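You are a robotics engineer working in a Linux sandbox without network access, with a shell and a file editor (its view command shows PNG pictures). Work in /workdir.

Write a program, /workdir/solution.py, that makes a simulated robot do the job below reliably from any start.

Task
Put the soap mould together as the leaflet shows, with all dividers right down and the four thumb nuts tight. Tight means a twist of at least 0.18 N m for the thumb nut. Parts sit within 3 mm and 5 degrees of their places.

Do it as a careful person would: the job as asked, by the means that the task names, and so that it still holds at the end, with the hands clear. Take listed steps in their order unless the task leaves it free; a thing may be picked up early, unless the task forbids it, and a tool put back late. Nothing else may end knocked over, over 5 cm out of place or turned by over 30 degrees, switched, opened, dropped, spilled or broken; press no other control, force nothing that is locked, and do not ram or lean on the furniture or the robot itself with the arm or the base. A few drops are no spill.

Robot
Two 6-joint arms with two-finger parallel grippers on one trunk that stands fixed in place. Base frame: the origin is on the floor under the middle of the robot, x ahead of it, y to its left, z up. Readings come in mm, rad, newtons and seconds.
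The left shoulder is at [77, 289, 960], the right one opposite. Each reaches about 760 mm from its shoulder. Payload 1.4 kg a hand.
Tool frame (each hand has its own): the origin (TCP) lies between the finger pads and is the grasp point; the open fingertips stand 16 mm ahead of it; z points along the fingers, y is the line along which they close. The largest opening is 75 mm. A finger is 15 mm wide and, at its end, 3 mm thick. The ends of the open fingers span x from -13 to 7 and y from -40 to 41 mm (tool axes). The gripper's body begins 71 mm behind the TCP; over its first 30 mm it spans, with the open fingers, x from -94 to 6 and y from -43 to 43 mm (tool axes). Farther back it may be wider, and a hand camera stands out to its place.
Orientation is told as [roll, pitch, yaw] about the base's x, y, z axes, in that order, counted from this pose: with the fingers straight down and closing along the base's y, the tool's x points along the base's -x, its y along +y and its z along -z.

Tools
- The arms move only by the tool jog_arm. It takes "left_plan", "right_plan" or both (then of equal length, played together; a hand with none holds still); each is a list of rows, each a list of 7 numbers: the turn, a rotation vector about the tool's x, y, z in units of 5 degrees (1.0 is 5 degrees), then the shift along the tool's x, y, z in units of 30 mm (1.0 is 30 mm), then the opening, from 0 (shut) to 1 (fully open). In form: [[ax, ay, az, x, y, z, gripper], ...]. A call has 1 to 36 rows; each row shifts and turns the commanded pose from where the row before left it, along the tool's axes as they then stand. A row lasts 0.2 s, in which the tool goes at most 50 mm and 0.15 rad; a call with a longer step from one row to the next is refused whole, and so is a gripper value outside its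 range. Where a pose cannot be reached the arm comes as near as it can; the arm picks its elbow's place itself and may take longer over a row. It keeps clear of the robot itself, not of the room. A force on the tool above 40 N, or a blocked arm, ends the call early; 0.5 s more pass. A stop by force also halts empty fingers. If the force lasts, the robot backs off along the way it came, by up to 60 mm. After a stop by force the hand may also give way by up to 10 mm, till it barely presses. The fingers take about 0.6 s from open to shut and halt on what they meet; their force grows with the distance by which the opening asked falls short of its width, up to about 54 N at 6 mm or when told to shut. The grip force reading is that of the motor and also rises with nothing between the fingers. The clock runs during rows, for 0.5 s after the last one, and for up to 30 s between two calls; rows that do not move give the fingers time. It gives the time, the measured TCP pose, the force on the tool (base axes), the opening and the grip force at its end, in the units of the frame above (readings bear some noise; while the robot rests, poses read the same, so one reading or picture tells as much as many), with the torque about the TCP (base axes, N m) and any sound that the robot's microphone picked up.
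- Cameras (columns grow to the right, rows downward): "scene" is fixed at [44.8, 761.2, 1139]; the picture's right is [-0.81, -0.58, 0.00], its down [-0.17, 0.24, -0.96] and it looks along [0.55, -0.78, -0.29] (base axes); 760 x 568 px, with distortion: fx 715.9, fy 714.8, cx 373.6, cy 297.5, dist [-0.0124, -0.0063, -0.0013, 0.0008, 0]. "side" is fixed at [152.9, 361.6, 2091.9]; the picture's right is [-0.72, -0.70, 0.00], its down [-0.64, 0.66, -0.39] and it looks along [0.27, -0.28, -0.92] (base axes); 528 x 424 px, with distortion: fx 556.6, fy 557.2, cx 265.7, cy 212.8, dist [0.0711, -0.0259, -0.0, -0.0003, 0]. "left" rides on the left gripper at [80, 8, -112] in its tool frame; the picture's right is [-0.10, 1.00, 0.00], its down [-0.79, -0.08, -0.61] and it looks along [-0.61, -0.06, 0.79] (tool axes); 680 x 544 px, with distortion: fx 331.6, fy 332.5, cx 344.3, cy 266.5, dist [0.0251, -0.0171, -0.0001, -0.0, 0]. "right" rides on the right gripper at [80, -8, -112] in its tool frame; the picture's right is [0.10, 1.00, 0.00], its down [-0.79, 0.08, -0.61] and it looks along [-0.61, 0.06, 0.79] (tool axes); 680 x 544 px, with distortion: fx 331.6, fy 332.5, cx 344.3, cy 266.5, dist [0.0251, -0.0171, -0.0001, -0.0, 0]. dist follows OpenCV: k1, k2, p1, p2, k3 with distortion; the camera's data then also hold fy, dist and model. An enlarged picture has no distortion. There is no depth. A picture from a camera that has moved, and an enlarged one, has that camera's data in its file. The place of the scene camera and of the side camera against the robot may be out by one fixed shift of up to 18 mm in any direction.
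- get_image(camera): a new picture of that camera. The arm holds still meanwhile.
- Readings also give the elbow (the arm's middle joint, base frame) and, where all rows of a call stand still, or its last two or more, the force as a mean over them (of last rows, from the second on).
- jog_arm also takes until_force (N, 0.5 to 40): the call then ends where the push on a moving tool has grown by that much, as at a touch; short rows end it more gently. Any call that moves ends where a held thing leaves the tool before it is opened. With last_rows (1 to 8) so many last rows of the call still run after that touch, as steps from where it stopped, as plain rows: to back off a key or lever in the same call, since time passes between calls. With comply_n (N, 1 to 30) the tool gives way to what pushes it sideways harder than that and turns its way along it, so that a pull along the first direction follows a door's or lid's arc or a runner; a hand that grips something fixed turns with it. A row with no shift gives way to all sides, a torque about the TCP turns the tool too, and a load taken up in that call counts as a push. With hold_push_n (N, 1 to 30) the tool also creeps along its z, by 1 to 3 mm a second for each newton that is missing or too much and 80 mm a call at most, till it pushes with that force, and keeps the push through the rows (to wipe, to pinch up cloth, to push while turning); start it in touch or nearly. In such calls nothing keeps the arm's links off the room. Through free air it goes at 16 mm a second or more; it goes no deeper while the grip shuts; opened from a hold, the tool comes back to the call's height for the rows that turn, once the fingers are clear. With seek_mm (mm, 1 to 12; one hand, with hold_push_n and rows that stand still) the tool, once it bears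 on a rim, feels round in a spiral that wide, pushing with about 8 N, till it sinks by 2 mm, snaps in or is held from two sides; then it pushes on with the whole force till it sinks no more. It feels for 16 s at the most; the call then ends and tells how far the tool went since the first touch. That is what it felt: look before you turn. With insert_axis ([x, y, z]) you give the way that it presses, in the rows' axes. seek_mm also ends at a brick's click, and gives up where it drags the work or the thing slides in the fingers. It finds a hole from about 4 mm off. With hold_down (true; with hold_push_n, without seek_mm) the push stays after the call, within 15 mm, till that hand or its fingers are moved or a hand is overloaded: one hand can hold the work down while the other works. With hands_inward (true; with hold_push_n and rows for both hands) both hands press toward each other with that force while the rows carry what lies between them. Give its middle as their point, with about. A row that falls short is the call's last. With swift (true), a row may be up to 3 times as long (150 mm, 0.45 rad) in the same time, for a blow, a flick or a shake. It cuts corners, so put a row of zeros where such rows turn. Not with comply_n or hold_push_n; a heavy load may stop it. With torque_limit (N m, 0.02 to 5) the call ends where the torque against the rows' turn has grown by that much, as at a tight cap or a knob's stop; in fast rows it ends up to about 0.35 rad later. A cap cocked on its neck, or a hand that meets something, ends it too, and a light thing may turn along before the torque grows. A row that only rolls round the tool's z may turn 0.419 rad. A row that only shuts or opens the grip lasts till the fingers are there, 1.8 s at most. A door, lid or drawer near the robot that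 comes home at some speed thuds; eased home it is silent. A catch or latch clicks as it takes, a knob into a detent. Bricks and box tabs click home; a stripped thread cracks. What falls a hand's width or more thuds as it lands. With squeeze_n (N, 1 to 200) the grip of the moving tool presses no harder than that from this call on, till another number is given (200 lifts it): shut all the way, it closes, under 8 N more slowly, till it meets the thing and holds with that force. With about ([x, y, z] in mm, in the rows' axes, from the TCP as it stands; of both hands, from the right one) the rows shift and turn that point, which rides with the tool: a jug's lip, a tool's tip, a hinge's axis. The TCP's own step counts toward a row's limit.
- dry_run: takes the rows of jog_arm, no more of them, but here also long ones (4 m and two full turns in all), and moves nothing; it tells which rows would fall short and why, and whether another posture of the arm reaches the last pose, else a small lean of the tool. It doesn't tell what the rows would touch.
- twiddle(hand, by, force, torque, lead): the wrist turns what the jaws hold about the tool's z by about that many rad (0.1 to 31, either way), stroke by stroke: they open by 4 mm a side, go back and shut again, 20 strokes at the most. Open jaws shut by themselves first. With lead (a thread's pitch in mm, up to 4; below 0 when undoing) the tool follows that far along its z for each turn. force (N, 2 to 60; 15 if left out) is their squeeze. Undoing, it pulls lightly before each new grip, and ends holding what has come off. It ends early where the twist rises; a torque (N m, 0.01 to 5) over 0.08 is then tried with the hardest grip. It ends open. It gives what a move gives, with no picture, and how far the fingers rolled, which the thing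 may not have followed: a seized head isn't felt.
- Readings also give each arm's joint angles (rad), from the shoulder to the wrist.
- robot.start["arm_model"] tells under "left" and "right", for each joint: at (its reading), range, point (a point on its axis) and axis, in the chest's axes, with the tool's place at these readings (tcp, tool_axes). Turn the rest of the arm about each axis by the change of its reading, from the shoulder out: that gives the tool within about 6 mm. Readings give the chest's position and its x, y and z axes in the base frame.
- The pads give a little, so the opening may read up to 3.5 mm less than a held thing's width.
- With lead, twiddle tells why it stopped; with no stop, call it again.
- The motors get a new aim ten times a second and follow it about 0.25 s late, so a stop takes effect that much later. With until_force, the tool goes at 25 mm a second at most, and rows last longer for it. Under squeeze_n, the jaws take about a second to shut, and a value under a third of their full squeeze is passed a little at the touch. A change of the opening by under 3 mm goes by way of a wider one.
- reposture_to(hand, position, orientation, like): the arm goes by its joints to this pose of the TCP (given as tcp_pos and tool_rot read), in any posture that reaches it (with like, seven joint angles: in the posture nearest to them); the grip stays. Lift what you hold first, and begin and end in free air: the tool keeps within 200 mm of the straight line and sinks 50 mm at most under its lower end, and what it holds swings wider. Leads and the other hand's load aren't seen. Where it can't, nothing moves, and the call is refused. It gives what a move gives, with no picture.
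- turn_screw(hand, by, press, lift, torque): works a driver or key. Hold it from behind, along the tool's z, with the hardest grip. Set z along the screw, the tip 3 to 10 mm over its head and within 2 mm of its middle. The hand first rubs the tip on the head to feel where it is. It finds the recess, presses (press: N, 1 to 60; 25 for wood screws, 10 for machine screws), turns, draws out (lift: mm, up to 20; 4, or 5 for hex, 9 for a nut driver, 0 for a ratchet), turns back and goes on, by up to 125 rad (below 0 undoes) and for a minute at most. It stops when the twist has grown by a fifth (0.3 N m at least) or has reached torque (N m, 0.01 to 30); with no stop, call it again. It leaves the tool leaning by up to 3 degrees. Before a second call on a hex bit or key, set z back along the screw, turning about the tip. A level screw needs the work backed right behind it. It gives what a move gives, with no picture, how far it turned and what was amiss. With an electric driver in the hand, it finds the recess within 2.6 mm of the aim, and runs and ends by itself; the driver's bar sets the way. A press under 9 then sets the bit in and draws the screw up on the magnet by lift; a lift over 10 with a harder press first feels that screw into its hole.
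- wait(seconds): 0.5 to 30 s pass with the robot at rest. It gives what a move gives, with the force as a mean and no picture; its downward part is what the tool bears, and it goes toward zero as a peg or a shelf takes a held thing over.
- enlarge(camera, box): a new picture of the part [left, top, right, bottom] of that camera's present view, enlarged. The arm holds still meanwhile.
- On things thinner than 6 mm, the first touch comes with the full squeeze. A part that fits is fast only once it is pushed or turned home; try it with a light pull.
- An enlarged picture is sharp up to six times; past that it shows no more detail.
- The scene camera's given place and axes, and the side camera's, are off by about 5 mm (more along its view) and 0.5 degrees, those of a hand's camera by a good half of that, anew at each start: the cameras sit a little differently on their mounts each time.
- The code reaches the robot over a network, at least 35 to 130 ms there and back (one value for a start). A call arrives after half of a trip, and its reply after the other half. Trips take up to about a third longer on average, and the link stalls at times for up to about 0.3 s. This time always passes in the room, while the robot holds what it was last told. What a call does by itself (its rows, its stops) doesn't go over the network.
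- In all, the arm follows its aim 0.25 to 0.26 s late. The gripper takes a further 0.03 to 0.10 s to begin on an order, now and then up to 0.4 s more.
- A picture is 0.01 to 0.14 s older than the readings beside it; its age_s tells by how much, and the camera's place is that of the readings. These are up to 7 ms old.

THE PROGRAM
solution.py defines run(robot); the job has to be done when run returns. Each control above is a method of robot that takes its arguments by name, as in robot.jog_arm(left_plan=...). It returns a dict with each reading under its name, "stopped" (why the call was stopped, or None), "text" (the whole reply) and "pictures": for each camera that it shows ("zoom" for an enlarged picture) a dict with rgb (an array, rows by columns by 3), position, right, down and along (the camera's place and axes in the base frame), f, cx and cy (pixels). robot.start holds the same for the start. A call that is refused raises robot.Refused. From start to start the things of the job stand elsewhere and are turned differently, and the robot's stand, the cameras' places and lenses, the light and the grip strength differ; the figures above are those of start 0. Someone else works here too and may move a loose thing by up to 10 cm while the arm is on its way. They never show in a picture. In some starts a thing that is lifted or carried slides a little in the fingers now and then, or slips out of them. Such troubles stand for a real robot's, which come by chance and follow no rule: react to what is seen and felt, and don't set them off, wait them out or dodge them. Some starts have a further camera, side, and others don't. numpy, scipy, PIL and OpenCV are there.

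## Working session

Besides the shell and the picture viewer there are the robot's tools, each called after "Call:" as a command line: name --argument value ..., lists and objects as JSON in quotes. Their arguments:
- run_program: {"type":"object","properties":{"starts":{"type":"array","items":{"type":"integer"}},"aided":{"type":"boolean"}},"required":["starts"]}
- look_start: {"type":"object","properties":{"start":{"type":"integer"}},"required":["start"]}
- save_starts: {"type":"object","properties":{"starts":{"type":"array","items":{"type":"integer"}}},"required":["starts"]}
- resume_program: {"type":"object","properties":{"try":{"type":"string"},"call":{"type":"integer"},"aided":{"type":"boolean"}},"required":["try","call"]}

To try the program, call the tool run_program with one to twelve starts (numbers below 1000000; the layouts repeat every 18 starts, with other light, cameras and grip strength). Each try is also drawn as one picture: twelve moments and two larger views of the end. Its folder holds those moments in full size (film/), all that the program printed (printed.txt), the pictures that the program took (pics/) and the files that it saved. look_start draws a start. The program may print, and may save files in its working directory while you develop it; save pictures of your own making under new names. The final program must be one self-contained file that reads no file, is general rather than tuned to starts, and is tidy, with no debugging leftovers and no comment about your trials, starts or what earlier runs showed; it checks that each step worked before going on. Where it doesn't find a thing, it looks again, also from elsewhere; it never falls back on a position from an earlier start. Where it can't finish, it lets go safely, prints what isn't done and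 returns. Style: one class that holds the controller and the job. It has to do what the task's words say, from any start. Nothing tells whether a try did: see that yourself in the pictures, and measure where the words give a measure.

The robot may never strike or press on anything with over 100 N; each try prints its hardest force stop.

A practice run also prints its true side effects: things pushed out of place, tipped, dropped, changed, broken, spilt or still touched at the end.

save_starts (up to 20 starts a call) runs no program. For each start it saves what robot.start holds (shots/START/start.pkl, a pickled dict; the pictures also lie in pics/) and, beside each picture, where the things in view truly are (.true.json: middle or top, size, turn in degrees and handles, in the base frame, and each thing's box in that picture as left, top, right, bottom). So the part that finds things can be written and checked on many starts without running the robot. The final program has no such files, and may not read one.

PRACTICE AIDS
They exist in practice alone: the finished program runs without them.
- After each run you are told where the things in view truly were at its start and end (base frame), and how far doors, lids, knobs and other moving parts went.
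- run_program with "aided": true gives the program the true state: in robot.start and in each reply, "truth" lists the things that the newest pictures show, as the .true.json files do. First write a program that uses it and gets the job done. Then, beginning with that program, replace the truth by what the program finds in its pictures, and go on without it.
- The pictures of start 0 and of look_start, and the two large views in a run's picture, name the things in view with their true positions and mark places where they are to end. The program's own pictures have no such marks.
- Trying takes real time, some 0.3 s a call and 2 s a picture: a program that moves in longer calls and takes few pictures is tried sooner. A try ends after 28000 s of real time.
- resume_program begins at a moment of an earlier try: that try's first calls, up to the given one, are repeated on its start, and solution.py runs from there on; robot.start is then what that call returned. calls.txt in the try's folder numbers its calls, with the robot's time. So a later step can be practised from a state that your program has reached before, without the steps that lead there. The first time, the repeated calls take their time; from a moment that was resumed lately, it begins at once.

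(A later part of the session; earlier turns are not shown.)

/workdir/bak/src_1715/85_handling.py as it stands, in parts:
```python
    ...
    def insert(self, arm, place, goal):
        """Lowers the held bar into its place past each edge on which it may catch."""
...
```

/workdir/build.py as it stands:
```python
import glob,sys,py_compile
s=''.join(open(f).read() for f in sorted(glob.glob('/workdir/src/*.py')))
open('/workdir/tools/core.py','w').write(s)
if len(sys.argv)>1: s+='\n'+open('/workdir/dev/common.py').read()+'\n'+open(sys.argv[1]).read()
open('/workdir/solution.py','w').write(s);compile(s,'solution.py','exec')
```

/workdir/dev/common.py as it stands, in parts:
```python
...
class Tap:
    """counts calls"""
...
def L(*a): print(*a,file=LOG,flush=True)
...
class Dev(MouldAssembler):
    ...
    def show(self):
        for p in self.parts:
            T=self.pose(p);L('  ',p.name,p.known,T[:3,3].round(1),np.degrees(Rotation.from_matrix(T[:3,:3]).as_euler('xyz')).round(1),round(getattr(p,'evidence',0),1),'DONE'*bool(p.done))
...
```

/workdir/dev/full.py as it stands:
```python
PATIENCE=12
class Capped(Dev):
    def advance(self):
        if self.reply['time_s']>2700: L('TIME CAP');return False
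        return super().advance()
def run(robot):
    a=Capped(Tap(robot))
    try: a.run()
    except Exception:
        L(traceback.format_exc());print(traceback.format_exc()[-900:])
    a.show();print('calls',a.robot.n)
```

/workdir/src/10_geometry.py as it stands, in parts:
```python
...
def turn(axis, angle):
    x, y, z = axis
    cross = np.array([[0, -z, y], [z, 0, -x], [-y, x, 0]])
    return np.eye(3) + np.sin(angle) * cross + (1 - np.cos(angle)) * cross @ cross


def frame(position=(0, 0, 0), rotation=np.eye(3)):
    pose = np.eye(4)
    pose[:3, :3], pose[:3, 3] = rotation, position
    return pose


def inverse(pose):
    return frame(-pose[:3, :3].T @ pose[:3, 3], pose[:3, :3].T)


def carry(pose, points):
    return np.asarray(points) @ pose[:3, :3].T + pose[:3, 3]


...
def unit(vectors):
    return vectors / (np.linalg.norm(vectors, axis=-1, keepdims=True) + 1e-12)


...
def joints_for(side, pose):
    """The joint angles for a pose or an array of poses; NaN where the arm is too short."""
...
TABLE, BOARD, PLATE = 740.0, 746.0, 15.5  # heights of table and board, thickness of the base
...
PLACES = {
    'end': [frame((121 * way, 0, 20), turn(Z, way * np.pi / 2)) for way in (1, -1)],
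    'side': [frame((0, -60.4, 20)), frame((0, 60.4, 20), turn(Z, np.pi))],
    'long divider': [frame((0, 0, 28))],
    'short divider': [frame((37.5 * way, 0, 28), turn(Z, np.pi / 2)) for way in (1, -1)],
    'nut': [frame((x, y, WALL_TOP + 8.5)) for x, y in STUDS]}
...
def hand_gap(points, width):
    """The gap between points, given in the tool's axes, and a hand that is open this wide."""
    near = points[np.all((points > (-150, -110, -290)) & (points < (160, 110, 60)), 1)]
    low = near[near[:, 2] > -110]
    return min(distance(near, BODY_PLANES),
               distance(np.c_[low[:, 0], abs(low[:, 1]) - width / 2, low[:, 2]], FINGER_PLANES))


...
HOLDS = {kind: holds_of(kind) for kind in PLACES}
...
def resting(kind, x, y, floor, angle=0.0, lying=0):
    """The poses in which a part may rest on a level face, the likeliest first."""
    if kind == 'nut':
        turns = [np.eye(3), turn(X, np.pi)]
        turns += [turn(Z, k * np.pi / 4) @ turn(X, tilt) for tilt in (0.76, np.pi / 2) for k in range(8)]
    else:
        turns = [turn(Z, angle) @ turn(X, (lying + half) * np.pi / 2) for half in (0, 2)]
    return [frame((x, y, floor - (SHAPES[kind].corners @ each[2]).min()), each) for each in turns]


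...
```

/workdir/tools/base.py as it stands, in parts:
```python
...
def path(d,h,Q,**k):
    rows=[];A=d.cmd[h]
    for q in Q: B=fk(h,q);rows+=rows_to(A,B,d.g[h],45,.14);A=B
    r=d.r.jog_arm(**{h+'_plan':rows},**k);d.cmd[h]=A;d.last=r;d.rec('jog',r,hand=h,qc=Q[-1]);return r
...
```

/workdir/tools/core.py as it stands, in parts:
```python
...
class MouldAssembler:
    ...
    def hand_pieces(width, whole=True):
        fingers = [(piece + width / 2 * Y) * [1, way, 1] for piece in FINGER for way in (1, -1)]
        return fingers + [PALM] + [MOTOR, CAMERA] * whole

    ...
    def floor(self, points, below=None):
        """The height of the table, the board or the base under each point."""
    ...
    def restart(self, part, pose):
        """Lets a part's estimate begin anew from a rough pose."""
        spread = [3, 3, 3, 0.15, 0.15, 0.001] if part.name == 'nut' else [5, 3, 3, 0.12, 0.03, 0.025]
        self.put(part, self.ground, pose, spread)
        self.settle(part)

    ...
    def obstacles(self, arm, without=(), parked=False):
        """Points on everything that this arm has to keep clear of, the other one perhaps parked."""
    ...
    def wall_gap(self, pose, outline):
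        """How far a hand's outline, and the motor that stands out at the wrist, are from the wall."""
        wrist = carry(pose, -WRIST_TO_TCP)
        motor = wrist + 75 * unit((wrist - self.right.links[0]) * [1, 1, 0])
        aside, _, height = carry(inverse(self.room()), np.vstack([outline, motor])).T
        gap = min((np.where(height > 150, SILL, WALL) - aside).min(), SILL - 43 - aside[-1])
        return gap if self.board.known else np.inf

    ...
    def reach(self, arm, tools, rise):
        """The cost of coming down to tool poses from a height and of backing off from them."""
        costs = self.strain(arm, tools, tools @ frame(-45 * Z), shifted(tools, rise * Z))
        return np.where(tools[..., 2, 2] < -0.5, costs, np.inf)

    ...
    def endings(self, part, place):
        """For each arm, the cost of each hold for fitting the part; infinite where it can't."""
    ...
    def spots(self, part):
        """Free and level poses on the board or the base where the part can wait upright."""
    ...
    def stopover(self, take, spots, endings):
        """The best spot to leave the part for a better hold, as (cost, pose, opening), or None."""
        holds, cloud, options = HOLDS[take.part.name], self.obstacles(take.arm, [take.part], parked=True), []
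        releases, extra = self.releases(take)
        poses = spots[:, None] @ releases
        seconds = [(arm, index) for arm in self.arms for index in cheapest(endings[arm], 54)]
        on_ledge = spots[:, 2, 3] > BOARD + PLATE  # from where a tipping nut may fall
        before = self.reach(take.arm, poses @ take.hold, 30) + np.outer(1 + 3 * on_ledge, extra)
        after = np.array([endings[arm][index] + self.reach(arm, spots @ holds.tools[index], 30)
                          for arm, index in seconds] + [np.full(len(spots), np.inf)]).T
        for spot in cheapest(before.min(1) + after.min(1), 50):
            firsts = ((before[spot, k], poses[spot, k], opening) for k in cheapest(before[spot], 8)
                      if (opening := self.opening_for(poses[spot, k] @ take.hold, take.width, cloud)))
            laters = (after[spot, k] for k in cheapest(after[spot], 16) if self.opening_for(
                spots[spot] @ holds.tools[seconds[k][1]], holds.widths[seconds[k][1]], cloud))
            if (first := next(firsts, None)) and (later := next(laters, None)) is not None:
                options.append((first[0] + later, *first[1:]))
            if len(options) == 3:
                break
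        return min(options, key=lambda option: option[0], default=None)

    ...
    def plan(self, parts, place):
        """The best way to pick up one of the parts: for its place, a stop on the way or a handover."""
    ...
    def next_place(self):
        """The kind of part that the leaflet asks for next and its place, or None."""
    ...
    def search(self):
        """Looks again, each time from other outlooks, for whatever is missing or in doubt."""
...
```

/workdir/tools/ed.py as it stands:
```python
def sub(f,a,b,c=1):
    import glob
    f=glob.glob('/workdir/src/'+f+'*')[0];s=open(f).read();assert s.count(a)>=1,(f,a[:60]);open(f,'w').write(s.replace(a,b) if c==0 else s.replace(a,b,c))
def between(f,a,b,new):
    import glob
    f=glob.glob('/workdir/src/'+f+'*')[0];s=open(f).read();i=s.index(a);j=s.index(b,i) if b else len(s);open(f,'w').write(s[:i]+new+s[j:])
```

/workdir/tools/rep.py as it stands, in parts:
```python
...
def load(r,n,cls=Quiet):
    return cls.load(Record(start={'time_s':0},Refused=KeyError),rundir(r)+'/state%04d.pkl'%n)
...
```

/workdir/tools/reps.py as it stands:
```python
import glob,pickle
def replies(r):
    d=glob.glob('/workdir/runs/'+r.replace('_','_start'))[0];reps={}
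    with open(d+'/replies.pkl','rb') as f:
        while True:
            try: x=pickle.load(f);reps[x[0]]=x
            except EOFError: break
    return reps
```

```bash
cd /workdir; cat > tools/t70.py <<'EOF'
import sys;sys.path.insert(0,'/workdir/tools')
from rep import *
a=load(sys.argv[1],int(sys.argv[2]))
nut=[p for p in a.kit if p.name=='nut' and not p.done][0];kind,place=a.next_place()
T=a.pose(nut)
holds=HOLDS['nut'];arm=a.right
tools=(T@holds.skewed)[:,0];c=a.reach(arm,tools,36);cloud=a.obstacles(arm,[nut],parked=True)
for i in np.flatnonzero((abs(tools[:,2,1])<0.3)&(tools[:,2,2]<-0.5)):
    out=[]
    for back in (0,45):
        pose=tools[i]@frame(-back*Z);o=carry(pose,np.vstack(a.hand_pieces(33)))
        out+=[hand_gap(carry(inverse(pose),cloud),33),(o[:,2]-a.floor(o)).min()+1.5,a.wall_gap(pose,o)]
    print(i,round(np.degrees(holds.families[i])),c[i].round(2),np.round(out),holds.upright[i],tools[i][:3,2].round(2),tools[i][:3,1].round(2),joints_for(-1,tools[i]).round(2))
EOF
python3 tools/t70.py 024_66 466; python3 tools/t70.py 024_69 $(grep "saved step" runs/024_start69/log.txt | tail -1 | cut -d' ' -f1)
```

```text
111 45 inf [ 999.    2.  -99.  999.   33. -131.] True [-0.13  0.71 -0.69] [-0.98 -0.01  0.17] [-0.52   nan   nan   nan  0.99 -2.22]
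112 60 inf [999.  -0. -65. 999.  38. -88.] True [-0.16  0.5  -0.85] [-0.98 -0.01  0.17] [-0.44   nan   nan   nan  1.18 -2.06]
113 75 inf [999.   1. -38. 999.  44. -85.] True [-0.17  0.26 -0.95] [-0.98 -0.01  0.17] [-0.36  1.36  0.51  1.53  1.39 -1.95]
114 90 inf [999.   2. -36. 999.  47. -36.] True [-0.17  0.   -0.98] [-0.98 -0.01  0.17] [-0.27  1.17  0.9   1.24  1.62 -1.85]
115 105 0.27 [999.   1.   9. 999.  44.   9.] True [-0.16 -0.26 -0.95] [-0.98 -0.01  0.17] [-0.19  1.11  1.09  1.06  1.86 -1.78]
116 120 0.0 [999.  -1.  37. 999.  32.  60.] True [-0.14 -0.5  -0.86] [-0.98 -0.01  0.17] [-0.11  1.12  1.2   0.93  2.11 -1.71]
117 135 0.0 [ 67. -18.  80.  60.  13. 111.] False [-0.11 -0.71 -0.7 ] [-0.98 -0.01  0.17] [-0.05  1.17  1.25  0.83  2.36 -1.66]
135 45 inf [ 999.    2. -100.  999.   33. -136.] True [ 0.11  0.71 -0.69] [-0.98 -0.01 -0.17] [-0.58  1.4   0.53  1.61  0.85 -2.39]
136 60 inf [999.  -0. -65. 999.  38. -88.] True [ 0.14  0.51 -0.85] [-0.98 -0.01 -0.17] [-0.5   1.06  1.12  1.09  1.03 -2.17]
137 75 inf [999.   1. -39. 999.  44. -86.] True [ 0.16  0.27 -0.95] [-0.98 -0.01 -0.17] [-0.41  0.91  1.4   0.79  1.26 -2.01]
138 90 0.65 [999.   2. -37. 999.  47. -37.] True [ 0.17  0.01 -0.98] [-0.98 -0.01 -0.17] [-0.31  0.83  1.57  0.57  1.51 -1.89]
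139 105 0.06 [999.   1.   9. 999.  44.   9.] True [ 0.17 -0.25 -0.95] [-0.98 -0.01 -0.17] [-0.21  0.83  1.66  0.42  1.78 -1.8 ]
140 120 0.0 [999.  -1.  37. 999.  32.  59.] True [ 0.16 -0.49 -0.86] [-0.98 -0.01 -0.17] [-0.12  0.89  1.69  0.32  2.06 -1.72]
141 135 0.0 [999. -18.  79. 999.  13. 111.] False [ 0.13 -0.7  -0.7 ] [-0.98 -0.01 -0.17] [-0.05  1.    1.65  0.26  2.34 -1.66]
315 -135 0.0 [77. -1. 91. 77. 25. 93.] False [-0.11 -0.71 -0.7 ] [ 0.98  0.01 -0.17] [-0.18  1.07  1.19  0.86  2.37  1.3 ]
316 -120 0.0 [999.  -0.  54. 999.  33.  55.] True [-0.14 -0.5  -0.86] [ 0.98  0.01 -0.17] [-0.26  1.1   1.04  1.01  2.12  1.25]
317 -105 inf [999.   1.  14. 999.  44.  20.] True [-0.16 -0.26 -0.95] [ 0.98  0.01 -0.17] [-0.35  1.21  0.81  1.2   1.87  1.19]
318 -90 inf [999.   2. -39. 999.  47. -38.] True [-0.17  0.   -0.98] [ 0.98  0.01 -0.17] [-0.43   nan   nan   nan  1.64  1.13]
319 -75 inf [ 999.    1.  -88.  999.   43. -100.] True [-0.17  0.26 -0.95] [ 0.98  0.01 -0.17] [-0.51   nan   nan   nan  1.43  1.05]
320 -60 inf [ 999.   -1. -129.  999.   38. -154.] True [-0.16  0.5  -0.85] [ 0.98  0.01 -0.17] [-0.57   nan   nan   nan  1.23  0.95]
321 -45 inf [ 999.  -11. -164.  999.   20. -199.] True [-0.13  0.71 -0.69] [ 0.98  0.01 -0.17] [-0.62   nan   nan   nan  1.05  0.83]
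339 -135 0.0 [999.  -1.  92. 999.  25.  93.] False [ 0.13 -0.7  -0.7 ] [0.98 0.01 0.17] [-0.2   0.81  1.73  0.23  2.29  1.29]
340 -120 0.0 [999.  -0.  54. 999.  33.  55.] True [ 0.16 -0.49 -0.86] [0.98 0.01 0.17] [-0.3   0.8   1.66  0.35  2.01  1.23]
341 -105 0.0 [999.   1.  10. 999.  44.  21.] True [ 0.17 -0.25 -0.95] [0.98 0.01 0.17] [-0.4   0.85  1.53  0.51  1.74  1.16]
342 -90 0.0 [999.   2. -43. 999.  47. -44.] True [ 0.17  0.01 -0.98] [0.98 0.01 0.17] [-0.49  0.96  1.32  0.71  1.48  1.07]
343 -75 0.0 [ 999.    1.  -92.  999.   43. -105.] True [ 0.16  0.27 -0.95] [0.98 0.01 0.17] [-0.56  1.15  1.01  0.98  1.25  0.97]
344 -60 inf [ 999.   -1. -133.  999.   38. -158.] True [ 0.14  0.51 -0.85] [0.98 0.01 0.17] [-0.62   nan   nan   nan  1.05  0.84]
345 -45 inf [ 999.  -11. -167.  999.   20. -202.] True [ 0.11  0.71 -0.69] [0.98 0.01 0.17] [-0.66   nan   nan   nan  0.89  0.66]
111 45 inf [ 999.    2. -104.  999.   33. -137.] True [-0.06  0.73 -0.68] [-0.98  0.08  0.18] [-0.35  1.42  0.51  1.64  0.84 -1.92]
112 60 0.95 [999.   0. -65. 999.  38. -89.] True [-0.11  0.53 -0.84] [-0.98  0.08  0.18] [-0.26  1.23  0.81  1.38  1.06 -1.76]
113 75 0.09 [123.   1. -40. 999.  44. -88.] True [-0.14  0.29 -0.94] [-0.98  0.08  0.18] [-0.16  1.15  0.92  1.27  1.3  -1.65]
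114 90 0.0 [999.   3. -39. 999.  47. -41.] True [-0.17  0.04 -0.98] [-0.98  0.08  0.18] [-0.06  1.14  0.97  1.21  1.54 -1.55]
115 105 0.0 [999.   1.   5. 999.  44.   5.] True [-0.19 -0.22 -0.96] [-0.98  0.08  0.18] [ 0.03  1.17  0.96  1.21  1.79 -1.46]
116 120 0.0 [42. -0. 34. 46. 33. 55.] True [-0.19 -0.47 -0.86] [-0.98  0.08  0.18] [ 0.11  1.27  0.89  1.26  2.03 -1.36]
117 135 0.69 [ 30. -16.  76.  30.  16. 106.] False [-0.18 -0.68 -0.71] [-0.98  0.08  0.18] [ 0.17  1.41  0.75  1.37  2.26 -1.25]
118 150 inf [ 19. -44. 108.  15. -21. 146.] False [-0.16 -0.84 -0.51] [-0.98  0.08  0.18] [ 0.21   nan   nan   nan  2.48 -1.08]
135 45 inf [ 999.    2.  -98.  999.   33. -130.] True [ 0.18  0.71 -0.68] [-0.98  0.09 -0.17] [-0.38  0.99  1.35  0.93  0.76 -1.99]
136 60 0.48 [999.   0. -63. 999.  38. -86.] True [ 0.19  0.5  -0.84] [-0.98  0.09 -0.17] [-0.28  0.86  1.53  0.7   1.   -1.79]
137 75 0.0 [999.   1. -37. 999.  44. -84.] True [ 0.19  0.26 -0.95] [-0.98  0.09 -0.17] [-0.17  0.79  1.62  0.58  1.27 -1.65]
138 90 0.0 [999.   3. -35. 999.  47. -35.] True [ 0.17  0.01 -0.98] [-0.98  0.09 -0.17] [-0.06  0.8   1.63  0.54  1.55 -1.54]
139 105 0.0 [50.  1. 10. 54. 44. 10.] True [ 0.14 -0.25 -0.96] [-0.98  0.09 -0.17] [ 0.04  0.86  1.59  0.56  1.83 -1.44]
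140 120 0.0 [31. -0. 38. 31. 33. 60.] True [ 0.11 -0.49 -0.86] [-0.98  0.09 -0.17] [ 0.13  0.98  1.48  0.64  2.1  -1.32]
141 135 0.0 [ 29. -16.  80.  29.  16. 112.] False [ 0.06 -0.7  -0.71] [-0.98  0.09 -0.17] [ 0.19  1.15  1.29  0.8   2.34 -1.18]
142 150 0.0 [ 18. -44. 108.  11. -21. 147.] False [ 0.01 -0.86 -0.51] [-0.98  0.09 -0.17] [ 0.22  1.4   0.96  1.12  2.57 -0.97]
314 -150 inf [ 51. -36. 108.  40. -13. 140.] False [-0.16 -0.84 -0.51] [ 0.98 -0.08 -0.18] [0.12 1.38 0.7  1.53 2.53 1.92]
315 -135 0.54 [51. -0. 93. 54. 26. 93.] False [-0.18 -0.68 -0.71] [ 0.98 -0.08 -0.18] [0.04 1.22 0.89 1.32 2.31 1.73]
316 -120 0.0 [52.  0. 56. 81. 34. 57.] True [-0.19 -0.47 -0.86] [ 0.98 -0.08 -0.18] [-0.05  1.14  0.96  1.23  2.07  1.61]
317 -105 0.0 [ 78.   1.  26. 123.  44.  22.] True [-0.19 -0.22 -0.96] [ 0.98 -0.08 -0.18] [-0.15  1.13  0.96  1.21  1.82  1.5 ]
318 -90 0.0 [120.   3. -28. 150.  47. -30.] True [-0.17  0.04 -0.98] [ 0.98 -0.08 -0.18] [-0.24  1.17  0.9   1.24  1.58  1.41]
319 -75 0.46 [142.   1. -78. 999.  43. -92.] True [-0.14  0.29 -0.94] [ 0.98 -0.08 -0.18] [-0.33  1.27  0.78  1.33  1.34  1.32]
320 -60 inf [ 999.   -0. -123.  999.   38. -147.] True [-0.11  0.53 -0.84] [ 0.98 -0.08 -0.18] [-0.4   1.45  0.54  1.5   1.11  1.22]
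321 -45 inf [ 999.  -13. -155.  999.   18. -198.] True [-0.06  0.73 -0.68] [ 0.98 -0.08 -0.18] [-0.47   nan   nan   nan  0.9   1.08]
338 -150 inf [ 48. -36. 108.  47. -13. 136.] False [ 0.01 -0.86 -0.51] [ 0.98 -0.09  0.17] [0.14 1.06 1.33 0.95 2.59 2.01]
339 -135 0.93 [51. -0. 90. 51. 27. 93.] False [ 0.06 -0.7  -0.71] [ 0.98 -0.09  0.17] [0.05 0.89 1.53 0.68 2.35 1.77]
340 -120 0.0 [51.  0. 53. 56. 34. 54.] True [ 0.11 -0.49 -0.86] [ 0.98 -0.09  0.17] [-0.05  0.81  1.62  0.57  2.08  1.62]
341 -105 0.0 [52.  1. 30. 92. 45. 20.] True [ 0.14 -0.25 -0.96] [ 0.98 -0.09  0.17] [-0.16  0.78  1.64  0.53  1.8   1.5 ]
342 -90 0.0 [ 88.   3. -25. 133.  47. -26.] True [ 0.17  0.01 -0.98] [ 0.98 -0.09  0.17] [-0.27  0.82  1.59  0.56  1.52  1.4 ]
343 -75 0.0 [130.   1. -76. 999.  44. -90.] True [ 0.19  0.26 -0.95] [ 0.98 -0.09  0.17] [-0.36  0.92  1.48  0.65  1.25  1.29]
344 -60 0.0 [ 999.   -0. -118.  999.   38. -145.] True [ 0.19  0.5  -0.84] [ 0.98 -0.09  0.17] [-0.44  1.08  1.3   0.81  1.    1.17]
345 -45 0.0 [ 999.  -13. -154.  999.   18. -193.] True [ 0.18  0.71 -0.68] [ 0.98 -0.09  0.17] [-0.49  1.3   1.    1.1   0.78  0.99]
```

```bash
cd /workdir; python3 - <<'EOF'
import sys;sys.path.insert(0,'/workdir/tools')
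from ed import *
sub('10',"turn(Z, k * np.pi / 4) @ turn(X, tilt) for tilt","turn(Z, k * np.pi / 4) @ turn(Y, tilt) for tilt")
EOF
python3 build.py dev/full.py; cat > tools/t71.py <<'EOF'
import sys;sys.path.insert(0,'/workdir/tools')
from rep import *
import time
a=load(sys.argv[1],int(sys.argv[2]));kind,place=a.next_place();nut=[p for p in a.kit if p.name==kind and not p.done and p.known][0]
def respin(n):
    T=a.pose(n);y=unit(np.cross(Z,T[:3,2]));a.restart(n,frame(T[:3,3],np.c_[np.cross(y,T[:3,2]),y,T[:3,2]]))
respin(nut)
for k in range(4):
    t=time.time();take=a.plan([nut],place)
    if take is None: print('none');break
    tool=a.pose(nut)@take.hold
    print('plan %.1fs'%(time.time()-t),take.arm.name,take.direct,round(take.cost,1),'lean',np.degrees(np.arccos(-take.hold[2,2])).round(),'tool z',tool[:3,2],'opening',take.opening)
    if take.direct: break
    st=a.stopover(take,a.spots(nut),a.endings(nut,place))
    if not st: print('meeting');break
    tilt=np.degrees(np.arccos(st[1][2,2]));print('  stop',round(st[0],1),st[1][:3,3],'board',carry(inverse(a.pose(a.board)),st[1][:3,3]),'tilt',tilt.round(),'tool z',(st[1]@take.hold)[:3,2],'opening',st[2])
    ax=st[1][:3,2];fl=a.floor(st[1][:3,3])[0];R=resting('nut',*st[1][:2,3],fl)
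    R=[r for r in R if abs(np.degrees(np.arccos(r[2,2]))-(0 if tilt<30 else 43.5 if tilt<70 else 90))<3]
    a.restart(nut,max(R,key=lambda r:r[:3,2]@ax))
EOF
python3 tools/t71.py 024_66 466; python3 tools/t71.py 024_69 $(grep "saved step" runs/024_start69/log.txt | tail -1 | cut -d' ' -f1)
```

```text
plan 0.9s right False 8.9 lean 105.0 tool z [ 0.   -0.25 -0.97] opening 43.0
  stop 5.3 [329.19 216.38 759.44] board [-240.   -120.05   13.03] tilt 60.0 tool z [ 0.7   0.08 -0.71] opening 43
plan 0.3s left True 0.9 lean 15.0 tool z [-0.49 -0.09 -0.87] opening 33.0
plan 1.2s right False 8.9 lean 105.0 tool z [-0.02 -0.24 -0.97] opening 43.0
  stop 5.3 [ 476.32 -127.51  759.04] board [210.01 -60.06  13.03] tilt 60.0 tool z [ 0.7   0.08 -0.71] opening 43
plan 1.6s right False 3.7 lean 45.0 tool z [ 0.03  0.   -1.  ] opening 43.0
  stop 1.2 [ 476.29 -127.51  754.51] board [210.01 -60.06   8.5 ] tilt 0.0 tool z [ 0.7   0.08 -0.71] opening 43
plan 0.3s right True 0.8 lean 15.0 tool z [ 0.26  0.   -0.97] opening 43.0
```

```bash
cd /workdir; python3 - <<'EOF'
import sys;sys.path.insert(0,'/workdir/tools')
from ed import *
sub('80',"""        on_ledge = spots[:, 2, 3] > BOARD + PLATE  # from where a tipping nut may fall
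        before = self.reach(take.arm, poses @ take.hold, 30) + np.outer(1 + 3 * on_ledge, extra)
""","""        _, back, height = carry(inverse(self.pose(self.board)), spots[:, :3, 3]).T
        brink = (height > PLATE) | (back < -75)  # from where a tipping nut may fall
        before = self.reach(take.arm, poses @ take.hold, 30) + np.outer(1 + 3 * brink, extra)
""")
EOF
cat > dev/rim.py <<'EOF'
PATIENCE=4
class Rim(Dev):
    def next_place(self):
        if not self.base.known: return super().next_place()
        return 'nut',min(PLACES['nut'],key=lambda q:carry(self.pose(self.base),q[:3,3])@[1,1,0])
    def plan(self,parts,place):
        self.first=getattr(self,'first',None) or min(parts,key=lambda p:self.pose(p)[1,3])
        return super().plan([self.first],place)
    def install(self,arm,place,goal):
        self.over=True
    def advance(self):
        if self.reply['time_s']>420 or getattr(self,'over',0): L('OVER');return False
        if self.base.known and self.board.known and not getattr(self,'more',0) and sum(p.known for p in self.kit if p.name=='nut')<4:
            self.more=1;self.search()
        self.show()
        return super().advance()
    def finish(self): pass
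def run(robot):
    a=Rim(Tap(robot))
    try: a.run()
    except Exception:
        L(traceback.format_exc());print(traceback.format_exc()[-900:])
    a.show();print('calls',a.robot.n)
EOF
python3 build.py dev/rim.py; python3 tools/t71.py 024_66 466
```

```text
plan 1.1s right False 8.9 lean 105.0 tool z [ 0.   -0.25 -0.97] opening 43.0
  stop 5.3 [389.19 216.69 759.07] board [-240.    -60.05   13.03] tilt 60.0 tool z [ 0.63  0.32 -0.71] opening 43
plan 0.3s left True 0.8 lean 15.0 tool z [-0.34 -0.34 -0.88] opening 43.0
```

Call:
run_program --starts '[12,15,30,33]'

```text
start 12: the program ran to its end; ended at 197 s after 79 calls; force stops 0; side effects: sm nut3 is still touched; picture: runs/027_start12/film.png
truly, at the start (base frame, mm): mould base middle [444.0, -31.0, 779.0], turned 178.0 degrees; mould end middle [593.0, -381.0, 766.0], turned 80.0 degrees; mould side middle [685.0, 331.0, 763.0], turned -139.0 degrees; short divider middle [356.0, 218.0, 774.0], turned -90.0 degrees; mould end middle [351.0, -459.0, 766.0], turned -124.0 degrees; mould side middle [496.0, 273.0, 766.0], turned -90.0 degrees; short divider middle [356.0, -262.0, 774.0], turned -90.0 degrees; long divider middle [436.0, 273.0, 774.0], turned -90.0 degrees; thumb nut middle [445.0, -208.0, 755.0], turned -14.0 degrees; thumb nut middle [426.0, -287.0, 755.0], turned -90.0 degrees; thumb nut middle [466.0, -358.0, 755.0], turned 171.0 degrees; thumb nut middle [509.0, -474.0, 752.0], turned 1.0 degrees; mould kit board middle [456.0, -22.0, 752.0], turned -90.0 degrees; soap mould leaflet middle [720.0, -2.0, 873.0], turned -92.0 degrees
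truly, at the end (base frame, mm): mould base middle [405.0, -15.0, 779.0], turned -93.0 degrees; mould end middle [593.0, -381.0, 766.0], turned 80.0 degrees; mould side middle [685.0, 331.0, 763.0], turned -139.0 degrees; short divider middle [356.0, 218.0, 774.0], turned -90.0 degrees; mould end middle [351.0, -459.0, 766.0], turned -124.0 degrees; mould side middle [496.0, 273.0, 766.0], turned -90.0 degrees; short divider middle [356.0, -262.0, 774.0], turned -90.0 degrees; long divider middle [436.0, 273.0, 774.0], turned -90.0 degrees; thumb nut middle [445.0, -208.0, 755.0], turned -14.0 degrees; thumb nut middle [426.0, -287.0, 755.0], turned -90.0 degrees; thumb nut middle [466.0, -358.0, 755.0], turned 171.0 degrees; thumb nut middle [557.0, -166.0, 789.0], turned 107.0 degrees; mould kit board middle [456.0, -22.0, 752.0], turned -90.0 degrees; soap mould leaflet middle [720.0, -2.0, 873.0], turned -92.0 degrees
Setback: the nut is not where it was
Setback: the nut is not where it was
calls 79

start 15: the program ran to its end; ended at 146 s after 50 calls; force stops 0; side effects: sm nut3 is still touched; picture: runs/027_start15/film.png
truly, at the start (base frame, mm): mould base middle [574.0, 87.0, 779.0], turned -90.0 degrees; mould end middle [629.0, -308.0, 766.0], turned 93.0 degrees; mould side middle [708.0, 438.0, 760.0], turned -88.0 degrees; short divider middle [444.0, 326.0, 774.0], turned -90.0 degrees; mould end middle [476.0, -361.0, 765.0], turned -89.0 degrees; mould side middle [584.0, 382.0, 766.0], turned -90.0 degrees; short divider middle [444.0, -154.0, 774.0], turned -90.0 degrees; long divider middle [524.0, 381.0, 774.0], turned -90.0 degrees; thumb nut middle [514.0, -119.0, 755.0], turned -90.0 degrees; thumb nut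 middle [533.0, -177.0, 755.0], turned -109.0 degrees; thumb nut middle [514.0, -239.0, 755.0], turned -90.0 degrees; thumb nut middle [521.0, -362.0, 752.0], turned -5.0 degrees; mould kit board middle [544.0, 86.0, 752.0], turned -90.0 degrees
truly, at the end (base frame, mm): mould base middle [474.0, 64.0, 779.0], turned -91.0 degrees; mould end middle [629.0, -308.0, 766.0], turned 93.0 degrees; mould side middle [708.0, 438.0, 760.0], turned -88.0 degrees; short divider middle [444.0, 326.0, 774.0], turned -90.0 degrees; mould end middle [476.0, -361.0, 765.0], turned -89.0 degrees; mould side middle [584.0, 382.0, 766.0], turned -90.0 degrees; short divider middle [444.0, -154.0, 774.0], turned -90.0 degrees; long divider middle [524.0, 381.0, 774.0], turned -90.0 degrees; thumb nut middle [514.0, -119.0, 755.0], turned -90.0 degrees; thumb nut middle [533.0, -177.0, 755.0], turned -109.0 degrees; thumb nut middle [514.0, -239.0, 755.0], turned -90.0 degrees; thumb nut middle [573.0, -134.0, 790.0], turned 112.0 degrees; mould kit board middle [544.0, 86.0, 752.0], turned -90.0 degrees; soap mould leaflet middle [813.0, 95.0, 873.0], turned -89.0 degrees
Setback: the nut is not where it was
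calls 50

start 30: the program ran to its end; ended at 157 s after 60 calls; force stops 0; side effects: sm nut3 is still touched; picture: runs/027_start30/film.png
truly, at the start (base frame, mm): mould base middle [444.0, -31.0, 779.0], turned 178.0 degrees; mould end middle [593.0, -381.0, 766.0], turned 80.0 degrees; mould side middle [685.0, 331.0, 763.0], turned -139.0 degrees; short divider middle [356.0, 218.0, 774.0], turned -90.0 degrees; mould end middle [351.0, -459.0, 766.0], turned -124.0 degrees; mould side middle [496.0, 273.0, 766.0], turned -90.0 degrees; short divider middle [356.0, -262.0, 774.0], turned -90.0 degrees; long divider middle [436.0, 273.0, 774.0], turned -90.0 degrees; thumb nut middle [445.0, -208.0, 755.0], turned -14.0 degrees; thumb nut middle [426.0, -287.0, 755.0], turned -90.0 degrees; thumb nut middle [466.0, -358.0, 755.0], turned 171.0 degrees; thumb nut middle [509.0, -474.0, 752.0], turned 1.0 degrees; mould kit board middle [456.0, -22.0, 752.0], turned -90.0 degrees; soap mould leaflet middle [720.0, -2.0, 873.0], turned -92.0 degrees
truly, at the end (base frame, mm): mould base middle [404.0, -15.0, 779.0], turned -93.0 degrees; mould end middle [593.0, -381.0, 766.0], turned 80.0 degrees; mould side middle [685.0, 331.0, 763.0], turned -139.0 degrees; short divider middle [356.0, 218.0, 774.0], turned -90.0 degrees; mould end middle [351.0, -459.0, 766.0], turned -124.0 degrees; mould side middle [496.0, 273.0, 766.0], turned -90.0 degrees; short divider middle [356.0, -262.0, 774.0], turned -90.0 degrees; long divider middle [436.0, 273.0, 774.0], turned -90.0 degrees; thumb nut middle [445.0, -208.0, 755.0], turned -14.0 degrees; thumb nut middle [426.0, -287.0, 755.0], turned -90.0 degrees; thumb nut middle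 [466.0, -358.0, 755.0], turned 171.0 degrees; thumb nut middle [516.0, -217.0, 790.0], turned 108.0 degrees; mould kit board middle [456.0, -22.0, 752.0], turned -90.0 degrees; soap mould leaflet middle [720.0, -2.0, 873.0], turned -92.0 degrees
Setback: the nut is not where it was
calls 60

start 33: the program ran to its end; ended at 150 s after 51 calls; force stops 0; side effects: sm nut3 is still touched; picture: runs/027_start33/film.png
truly, at the start (base frame, mm): mould base middle [574.0, 87.0, 779.0], turned -90.0 degrees; mould end middle [629.0, -308.0, 766.0], turned 93.0 degrees; mould side middle [708.0, 438.0, 760.0], turned -88.0 degrees; short divider middle [444.0, 326.0, 774.0], turned -90.0 degrees; mould end middle [476.0, -361.0, 765.0], turned -89.0 degrees; mould side middle [584.0, 382.0, 766.0], turned -90.0 degrees; short divider middle [444.0, -154.0, 774.0], turned -90.0 degrees; long divider middle [524.0, 381.0, 774.0], turned -90.0 degrees; thumb nut middle [514.0, -119.0, 755.0], turned -90.0 degrees; thumb nut middle [533.0, -177.0, 755.0], turned -109.0 degrees; thumb nut middle [514.0, -239.0, 755.0], turned -90.0 degrees; thumb nut middle [521.0, -362.0, 752.0], turned -5.0 degrees; mould kit board middle [544.0, 86.0, 752.0], turned -90.0 degrees
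truly, at the end (base frame, mm): mould base middle [470.0, 64.0, 779.0], turned -89.0 degrees; mould end middle [629.0, -308.0, 766.0], turned 93.0 degrees; mould side middle [708.0, 438.0, 760.0], turned -88.0 degrees; short divider middle [444.0, 326.0, 774.0], turned -90.0 degrees; mould end middle [476.0, -361.0, 765.0], turned -89.0 degrees; mould side middle [584.0, 382.0, 766.0], turned -90.0 degrees; short divider middle [444.0, -154.0, 774.0], turned -90.0 degrees; long divider middle [524.0, 381.0, 774.0], turned -90.0 degrees; thumb nut middle [514.0, -119.0, 755.0], turned -90.0 degrees; thumb nut middle [533.0, -177.0, 755.0], turned -109.0 degrees; thumb nut middle [514.0, -239.0, 755.0], turned -90.0 degrees; thumb nut middle [572.0, -133.0, 791.0], turned 109.0 degrees; mould kit board middle [544.0, 86.0, 752.0], turned -90.0 degrees; soap mould leaflet middle [813.0, 95.0, 873.0], turned -89.0 degrees
Setback: the nut is not where it was
calls 51
```

```bash
cd /workdir; for s in 12 15 30 33; do echo == $s; grep -E "plan|SETB|gripped|found|reconsider|look.*nu|!!" runs/027_start$s/log.txt | awk '$1>20 || $1=="!!"' | cut -c1-210; done
```

```text
== 12
25 73.4 look left ba 0.93/373 en 0.72/60 nu 0.68/36 nu 0.68/40
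26 73.4 plan nut right False 8.9 0.0 [-1.45  0.    2.11] 1.3089969389957472
29 88.2 reconsider [0.85 0.65 0.44 0.47 0.51 0.66 0.53 0.46 0.44 0.49 0.4  0.4  0.53 0.64 0.43 0.48 0.52 0.84 0.43] [ 89   1 177  43  46  43  46  44  42  39  41  91  87  90  89  92  93  89  87]
32 95.2 gripped 24.8 [ 2.41 -2.14  1.13  0.01  0.    0.  ]
39 113.2 look right ba 0.92/163 lo 0.35/18 nu 0.31/46 SHAKEN nut table right
39 113.2 reconsider [0.26 0.63 0.42 0.22 0.17 0.3  0.22 0.2  0.19 0.32 0.14 0.21 0.16 0.18 0.21 0.11 0.23 0.39 0.19] [ 60   3 179  43  42  44  42  42  43  44  46  88  89  89  88  89  88  91  89]
40 113.2 found nut 0.89
40 113.2 SETBACK the nut is not where it was
53 136.2 found long divider 0.81
53 136.2 plan nut right True 0.8 0.0 [-0.62  0.    4.8 ] 0.2617993877991494
56 148.3 look right nu 0.00/32 SHAKEN nut table right
56 148.3 reconsider [0. 0. 0. 0. 0. 0. 0. 0. 0. 0. 0. 0. 0. 0. 0. 0. 0. 0. 0.] [  0   0 179  43  43  43  43  43  43  43  43  90  90  90  90  90  90  90  90]
57 148.3 SETBACK the nut is not where it was
60 157.2 look left ba 0.95/374 nu 0.70/18
70 171.9 found nut 0.97
70 171.9 plan nut right True 0.8 0.0 [-0.62  0.    4.8 ] 0.2617993877991494
73 183.6 reconsider [0.88 0.87 0.75 0.46 0.4  0.45 0.61 0.76 0.65 0.43 0.38 0.39 0.39 0.35 0.51 0.64 0.47 0.39 0.4 ] [  0   0 178  41  42  41  42  44  45  44  42  90  91  93  90  88  88  93  89]
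78 195.1 gripped 23.8 [ 1.7   1.42 -0.26  0.    0.   -0.  ]
== 15
26 77.5 plan nut right False 8.9 0.0 [-1.45  0.    2.11] 1.3089969389957472
29 91.5 reconsider [0.79 0.62 0.36 0.42 0.43 0.49 0.43 0.34 0.39 0.36 0.38 0.28 0.28 0.58 0.39 0.26 0.39 0.78 0.37] [ 89   1 177  41  45  42  46  41  40  42  43  89  87  90  87  93  91  89  95]
34 102.6 gripped 24.9 [ 0.52 -0.   -2.74  0.    0.   -0.01]
42 126.9 look right ba 0.95/237 nu 0.19/46
42 126.9 reconsider [0.22 0.64 0.44 0.28 0.15 0.23 0.19 0.22 0.24 0.33 0.23 0.16 0.2  0.22 0.16 0.11 0.22 0.24 0.2 ] [ 58   1 177  40  42  44  44  43  42  44  43  87  90  88  90  88  90  89  91]
43 126.9 look right ba 0.91/352 lo 0.51/118 SHAKEN long divider nut nut table right
43 126.9 found nut 0.85
43 126.9 SETBACK the nut is not where it was
44 132.2 plan nut right True 0.8 0.0 [-0.62  0.    4.8 ] 0.2617993877991494
46 137.2 reconsider [0.89 0.88 0.75 0.44 0.35 0.42 0.57 0.73 0.61 0.5  0.34 0.54 0.35 0.34 0.49 0.65 0.45 0.37 0.32] [  0   0 178  42  42  38  48  43  44  47  41  93  90  94  88  90  88  88  90]
49 143.7 gripped 24.1 [-1.98  2.24 -3.09 -0.   -0.01 -0.01]
== 30
25 72.7 look left ba 0.95/399 nu 0.70/36 nu 0.70/40
26 72.7 plan nut right False 8.9 0.0 [-1.45  0.    2.11] 1.3089969389957472
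29 87.5 reconsider [0.86 0.63 0.34 0.44 0.52 0.6  0.53 0.41 0.34 0.42 0.39 0.33 0.5  0.65 0.43 0.4  0.48 0.85 0.41] [ 89   1 177  43  46  43  46  44  42  41  39  89  88  90  89  87  90  89  88]
32 95.0 gripped 25.0 [ 2.24 -1.96  0.39  0.    0.   -0.01]
39 112.8 look right ba 0.93/169 si 0.73/31 si 0.73/21 lo 0.41/18 nu 0.20/46
39 112.8 reconsider [0.13 0.22 0.39 0.16 0.11 0.2  0.11 0.18 0.1  0.15 0.07 0.1  0.11 0.15 0.14 0.08 0.18 0.29 0.18] [ 61   2 178  40  43  42  39  41  40  42  39  91  89  89  90  89  91  90  90]
40 112.8 found nut 0.9
40 112.8 SETBACK the nut is not where it was
53 135.8 found long divider 0.82
53 135.8 plan nut right True 0.8 0.0 [-0.62  0.    4.8 ] 0.2617993877991494
56 147.9 reconsider [0.89 0.88 0.75 0.39 0.35 0.4  0.54 0.7  0.62 0.45 0.32 0.63 0.35 0.3  0.49 0.63 0.41 0.37 0.31] [  0   0 179  40  40  40  43  43  45  46  41  93  90  92  90  88  89  88  90]
59 154.8 gripped 24.0 [-1.81  1.37  0.02  0.   -0.01 -0.  ]
== 33
26 77.5 plan nut right False 8.9 0.0 [-1.45  0.    2.11] 1.3089969389957472
30 92.9 reconsider [0.76 0.51 0.31 0.22 0.37 0.41 0.38 0.28 0.28 0.26 0.34 0.29 0.27 0.51 0.4  0.22 0.42 0.75 0.38] [ 90   2 178  44  46  41  42  40  43  41  42  89  89  90  89  93  93  90  93]
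33 100.0 gripped 24.7 [ 0.56 -0.71 -0.12  0.    0.    0.  ]
41 124.8 look right ba 0.94/246 nu 0.13/45
41 124.8 reconsider [0.15 0.23 0.37 0.19 0.14 0.1  0.11 0.11 0.2  0.14 0.18 0.23 0.13 0.12 0.2  0.15 0.17 0.37 0.13] [ 56   6 178  43  43  43  42  42  43  43  44  88  87  89  89  88  90  91  89]
42 124.8 found nut 0.86
42 124.8 SETBACK the nut is not where it was
43 130.7 plan nut right True 0.8 0.0 [-0.62  0.    4.8 ] 0.2617993877991494
45 135.8 reconsider [0.89 0.89 0.73 0.41 0.37 0.37 0.55 0.66 0.58 0.48 0.3  0.62 0.32 0.31 0.46 0.65 0.43 0.35 0.3 ] [  1   1 179  43  40  39  48  44  46  47  43  90  89  92  89  90  89  91  90]
50 147.6 gripped 23.9 [ 0.05  1.5  -1.06 -0.    0.   -0.  ]
```

```bash
cd /workdir; cat src/86_fitting.py
```

```text
    # ------------------------------------------------------------------------ fitting a part

    def watch(self, arm, point):
        """Posts a free hand so that its camera sees a point past the working hand, out of its way."""
        cloud, back = self.obstacles(arm), -45 * self.other(arm).T[:3, 2]
        high = cloud[cloud[:, 2] > BOARD + 80]
        cloud = np.vstack([cloud, high - 40 * Z, high - 80 * Z, high - 80 * Z + back])
        for away, lean, azimuth in itertools.product((150, 180, 210, 250, 300), (0.6, 0.8, 1.0), (0.8, 1.05, 1.3)):
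            pose = frame(point, turn(Z, -arm.side * azimuth) @ turn(Y, -lean) @ DOWN) @ frame(-away * Z)
            if self.strain(arm, pose) < 1 and self.clearance(pose, 0, cloud) > 20:
                arm.opening = 0
                self.travel(arm, pose)
                return [arm]
        return []

    def feet(self, part, pose):
        """The two ends of a part's lower edge."""
        length, _, height = part.shape.size
        return carry(pose, [(way * (length / 2 - 3), 0, -height / 2) for way in (1, -1)])

    def target(self, part):
        """Where a part has to go, given where the parts that guide it truly stand on the base."""
        guides = [other for other in self.kit if other.done and other.name == GUIDES.get(part.name)]
        feet = self.feet(part, part.place)
        for guide in guides:
            near = np.linalg.norm(feet - guide.place[:3, 3], axis=1).argmin()
            feet[near] = carry(guide.T @ inverse(guide.place), feet[near])
        along = feet[0] - feet[1]
        return self.pose(self.base) @ frame([*feet.mean(0)[:2], part.place[2, 3]],
                                            turn(Z, np.arctan2(along[1], along[0])))

    def offsets(self, part):
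        """How far each foot is from its place: along the part, across it and upward."""
        target = self.target(part)
        return (self.feet(part, self.pose(part)) - self.feet(part, target)) @ target[:3, :3]

    def poised(self, part, step, aside=np.zeros(3)):
        """The hand's pose at a stage of the held part's way in, a little aside as given."""
        length, _, height = part.shape.size
        rotation = turn(Z, (aside[1] - aside[2]) / length) @ turn(Y, (step.lifts[1] - step.lifts[0]) / length)
        sole = frame((step.along + aside[0], aside[1:].mean(), step.lifts.mean() - height / 2), rotation)
        return self.target(part) @ sole @ frame(height / 2 * Z) @ inverse(part.T)

    def lower(self, arm, step, speeds, aside=np.zeros(3), **options):
        """Takes the held part to a stage; gives its offsets by the readings."""
        part = arm.holding
        self.follow({arm: self.descent(arm, self.poised(part, step, aside), *speeds)}, **options)
        self.note('lowered', step.lifts, aside, self.offsets(part).round(1).tolist())
        self.check_hold(arm)
        return self.offsets(part)

    def mould(self):
        """The base and all that is on it, after allowing for a shift by a touch."""
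        parts = [part for part in self.kit if part.known and part.parent is self.base]
        self.loosen(self.base, [0.3, 0.3, 0, 0, 0, 0.002])
        for part in parts:
            self.loosen(part, np.multiply([0.1, 0.1, 0.02, 0.001, 0, 0.0005], part.name != 'nut'))
        return [self.base, *parts]

    def examine(self, part, eyes):
        """Looks at a part and the mould with the given hands; tells how well the part is borne out."""
        reach = part.shape.corners * (5 if part.name == 'nut' else 1.2)
        bounds = np.vstack([carry(pose, reach) for pose in (self.pose(part), self.target(part))])
        if part.name != 'nut':
            bounds = np.vstack([bounds, carry(self.pose(self.base), self.base.shape.corners)])
        views = [self.photograph(eye, bounds) for eye in eyes]
        self.interpret(views, [*{part: 0, **dict.fromkeys(self.mould())}])
        self.note('seen', self.offsets(part).round(1).tolist(), step_between(inverse(part.parent.take.hold) if part.parent in self.arms else part.place, part.T))
        self.check_mould([view.seen for view in views])
        return max(view.seen[part][0] for view in views)

    def inspect(self, arm, eyes, slide=0.6, swivel=0.02):
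        """Gives the held part's offsets, allowing for a slide and a swivel in the fingers."""
        part = arm.holding
        self.check_hold(arm)
        self.in_hand(arm, part.T, slide, swivel)
        if self.examine(part, eyes) < 0.45:
            arm.take.direct = False
            raise Setback('the %s has turned in the fingers' % part.name)
        if part.name != 'nut' and self.pose(part)[:3, 1] @ self.target(part)[:3, 1] < 0:
            raise Setback('the %s faces the wrong way' % part.name)
        return self.offsets(part)

    def check_mould(self, seen):
        marks = np.array([mark for each in seen for part, mark in each.items()
                          if self.base in (part, part.parent)])
        if marks[:, 0] @ marks[:, 1] < 0.4 * marks[:, 1].sum():
            self.base.known = False
            raise Setback('the base is not where it was')

    @staticmethod
    def errors_of(offsets):
        """The offsets that matter on the way in: along the part, and across it at either foot."""
        return np.r_[offsets[:, 0].mean(), offsets[:, 1]]

    @staticmethod
    def chance_at(step, errors):
        """How likely a part passes a stage with these errors."""
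        return 0.5 - 0.5 * np.tanh((np.linalg.norm(errors * step.matters, axis=-1) - 1.3) / 0.7)

    def best_aside(self, step, weights):
        """Where to aim, given how likely each of the pictures' possible errors is by now."""
        mean = -weights @ BIASES / weights.sum()
        asides = np.where(step.matters > 0, np.vstack([mean, -BIASES[:150]]), mean)
        return asides[(self.chance_at(step, asides[:, None] + BIASES) @ weights).argmax()]

    def feel_way(self, arm, eyes):
        """Lowers the held part stage by stage; where it catches, lifts it and tries a little aside."""
        part, weights, trim = arm.holding, np.ones(len(BIASES)), np.zeros(3)
        nut = part.name == 'nut'
        for back, step in zip(STAGES[part.name], STAGES[part.name][1:]):
            entering, enough = step.lifts < step.gate, step.gate - (1.7 if nut else 3)
            for attempt in itertools.count():
                aside = self.best_aside(step, weights) + attempt / 3 * step.along * X
                if attempt:
                    self.lower(arm, back, (3, 3), aside + trim)
                offsets = self.lower(arm, step, (1.7, 1.3), aside + trim)
                miss = self.errors_of(offsets) - aside - step.along * X
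                if offsets[entering, 2].max() > enough - 1.2:
                    self.shove(arm, -3.5 * Z)
                    offsets = self.offsets(part)
                    self.note('pressed', offsets.round(1).tolist())
                if attempt or nut or offsets[entering, 2].max() > enough - 1.2:
                    offsets = self.inspect(arm, eyes)
                entered = offsets[entering, 2].max() < enough and abs(offsets[:, :2]).max() < 4.5
                chances = self.chance_at(step, BIASES + self.errors_of(offsets))
                weights *= 0.1 + (chances if entered else 1 - chances)
                if entered:
                    break
                trim = np.clip(trim - 0.6 * miss, -3, 3)
                self.save('caught')
                if attempt == 6:
                    raise Setback('the %s does not go in' % part.name)

    def engage(self, arm, place, goal):
        """Brings the held part over its place and into its guides; gives the hands that watch."""
        part, first = arm.holding, STAGES[arm.holding.name][0]
        turned = inverse(goal) @ self.pose(self.base) @ place
        self.attach(part, arm, turned)
        part.place, arm.take.hold = place, inverse(turned) @ arm.take.hold
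        self.travel(arm, shifted(self.poised(part, first), 19 * Z))
        eyes = [arm, *self.watch(self.other(arm), self.target(part)[:3, 3] + first.gate * Z + 10 * Z)]
        self.inspect(arm, eyes, 4, 0.07)
        for attempt in range(3):
            if attempt:
                self.lower(arm, stage(first.gate, first.lifts - first.gate + 14, first.along), (5, 5))
            miss = self.errors_of(self.lower(arm, first, (4, 1.2), learn=0.8)) - first.along * X
            if np.all(abs(miss) < (1.5, 1.1, 1.1)):
                break
        self.inspect(arm, eyes, 0.6, 0.01)
        self.feel_way(arm, eyes)
        return eyes

    def seat(self, arm, eyes):
        """Presses the held bar right down, lets go of it and checks how it sits."""
        part = arm.holding
        outward = self.pose(self.base)[:3, :3] @ (unit(part.place[:3, 3] * [1, 1, 0]) + X * (part.name != 'end'))
        if all(self.lower(arm, stage(0, (lift, lift)), (5, 4))[:, 2].max() > 23 for lift in (16, 6)):
            raise Setback('the %s sticks' % part.name)
        for depth in (-5, -12):
            offsets = self.lower(arm, stage(0, (depth, depth)), (6, 2),
                                 force=1.2 * outward * (part.name != 'short divider'))
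            if offsets[:, 2].max() < 1.8 or self.inspect(arm, eyes)[:, 2].max() < 1.8:
                break
        self.attach(part, self.base)
        self.withdraw(arm, arm.take.width + 14)
        self.loosen(part, [0.7, 0.7, 0.7, 0.01, 0.007, 0.007])
        part.done = any(self.examine(part, some) > 0.5 and self.sits(part) for some in ([arm], eyes))
        if not part.done:
            raise Setback('the %s does not sit right' % part.name)
        self.impose(part, self.base, part.place, [0.6, 0.6, 0.2, 0.008, 0.002, 0.005])

    def sits(self, part):
        """Whether a bar is right down between its guides, which leave it no room to be off."""
        offsets, step = self.offsets(part), step_between(part.place, part.T)
        return offsets[:, 2].max() < 2 and abs(offsets).max() < 3.5 and np.linalg.norm(step[3:]) < 0.1
```

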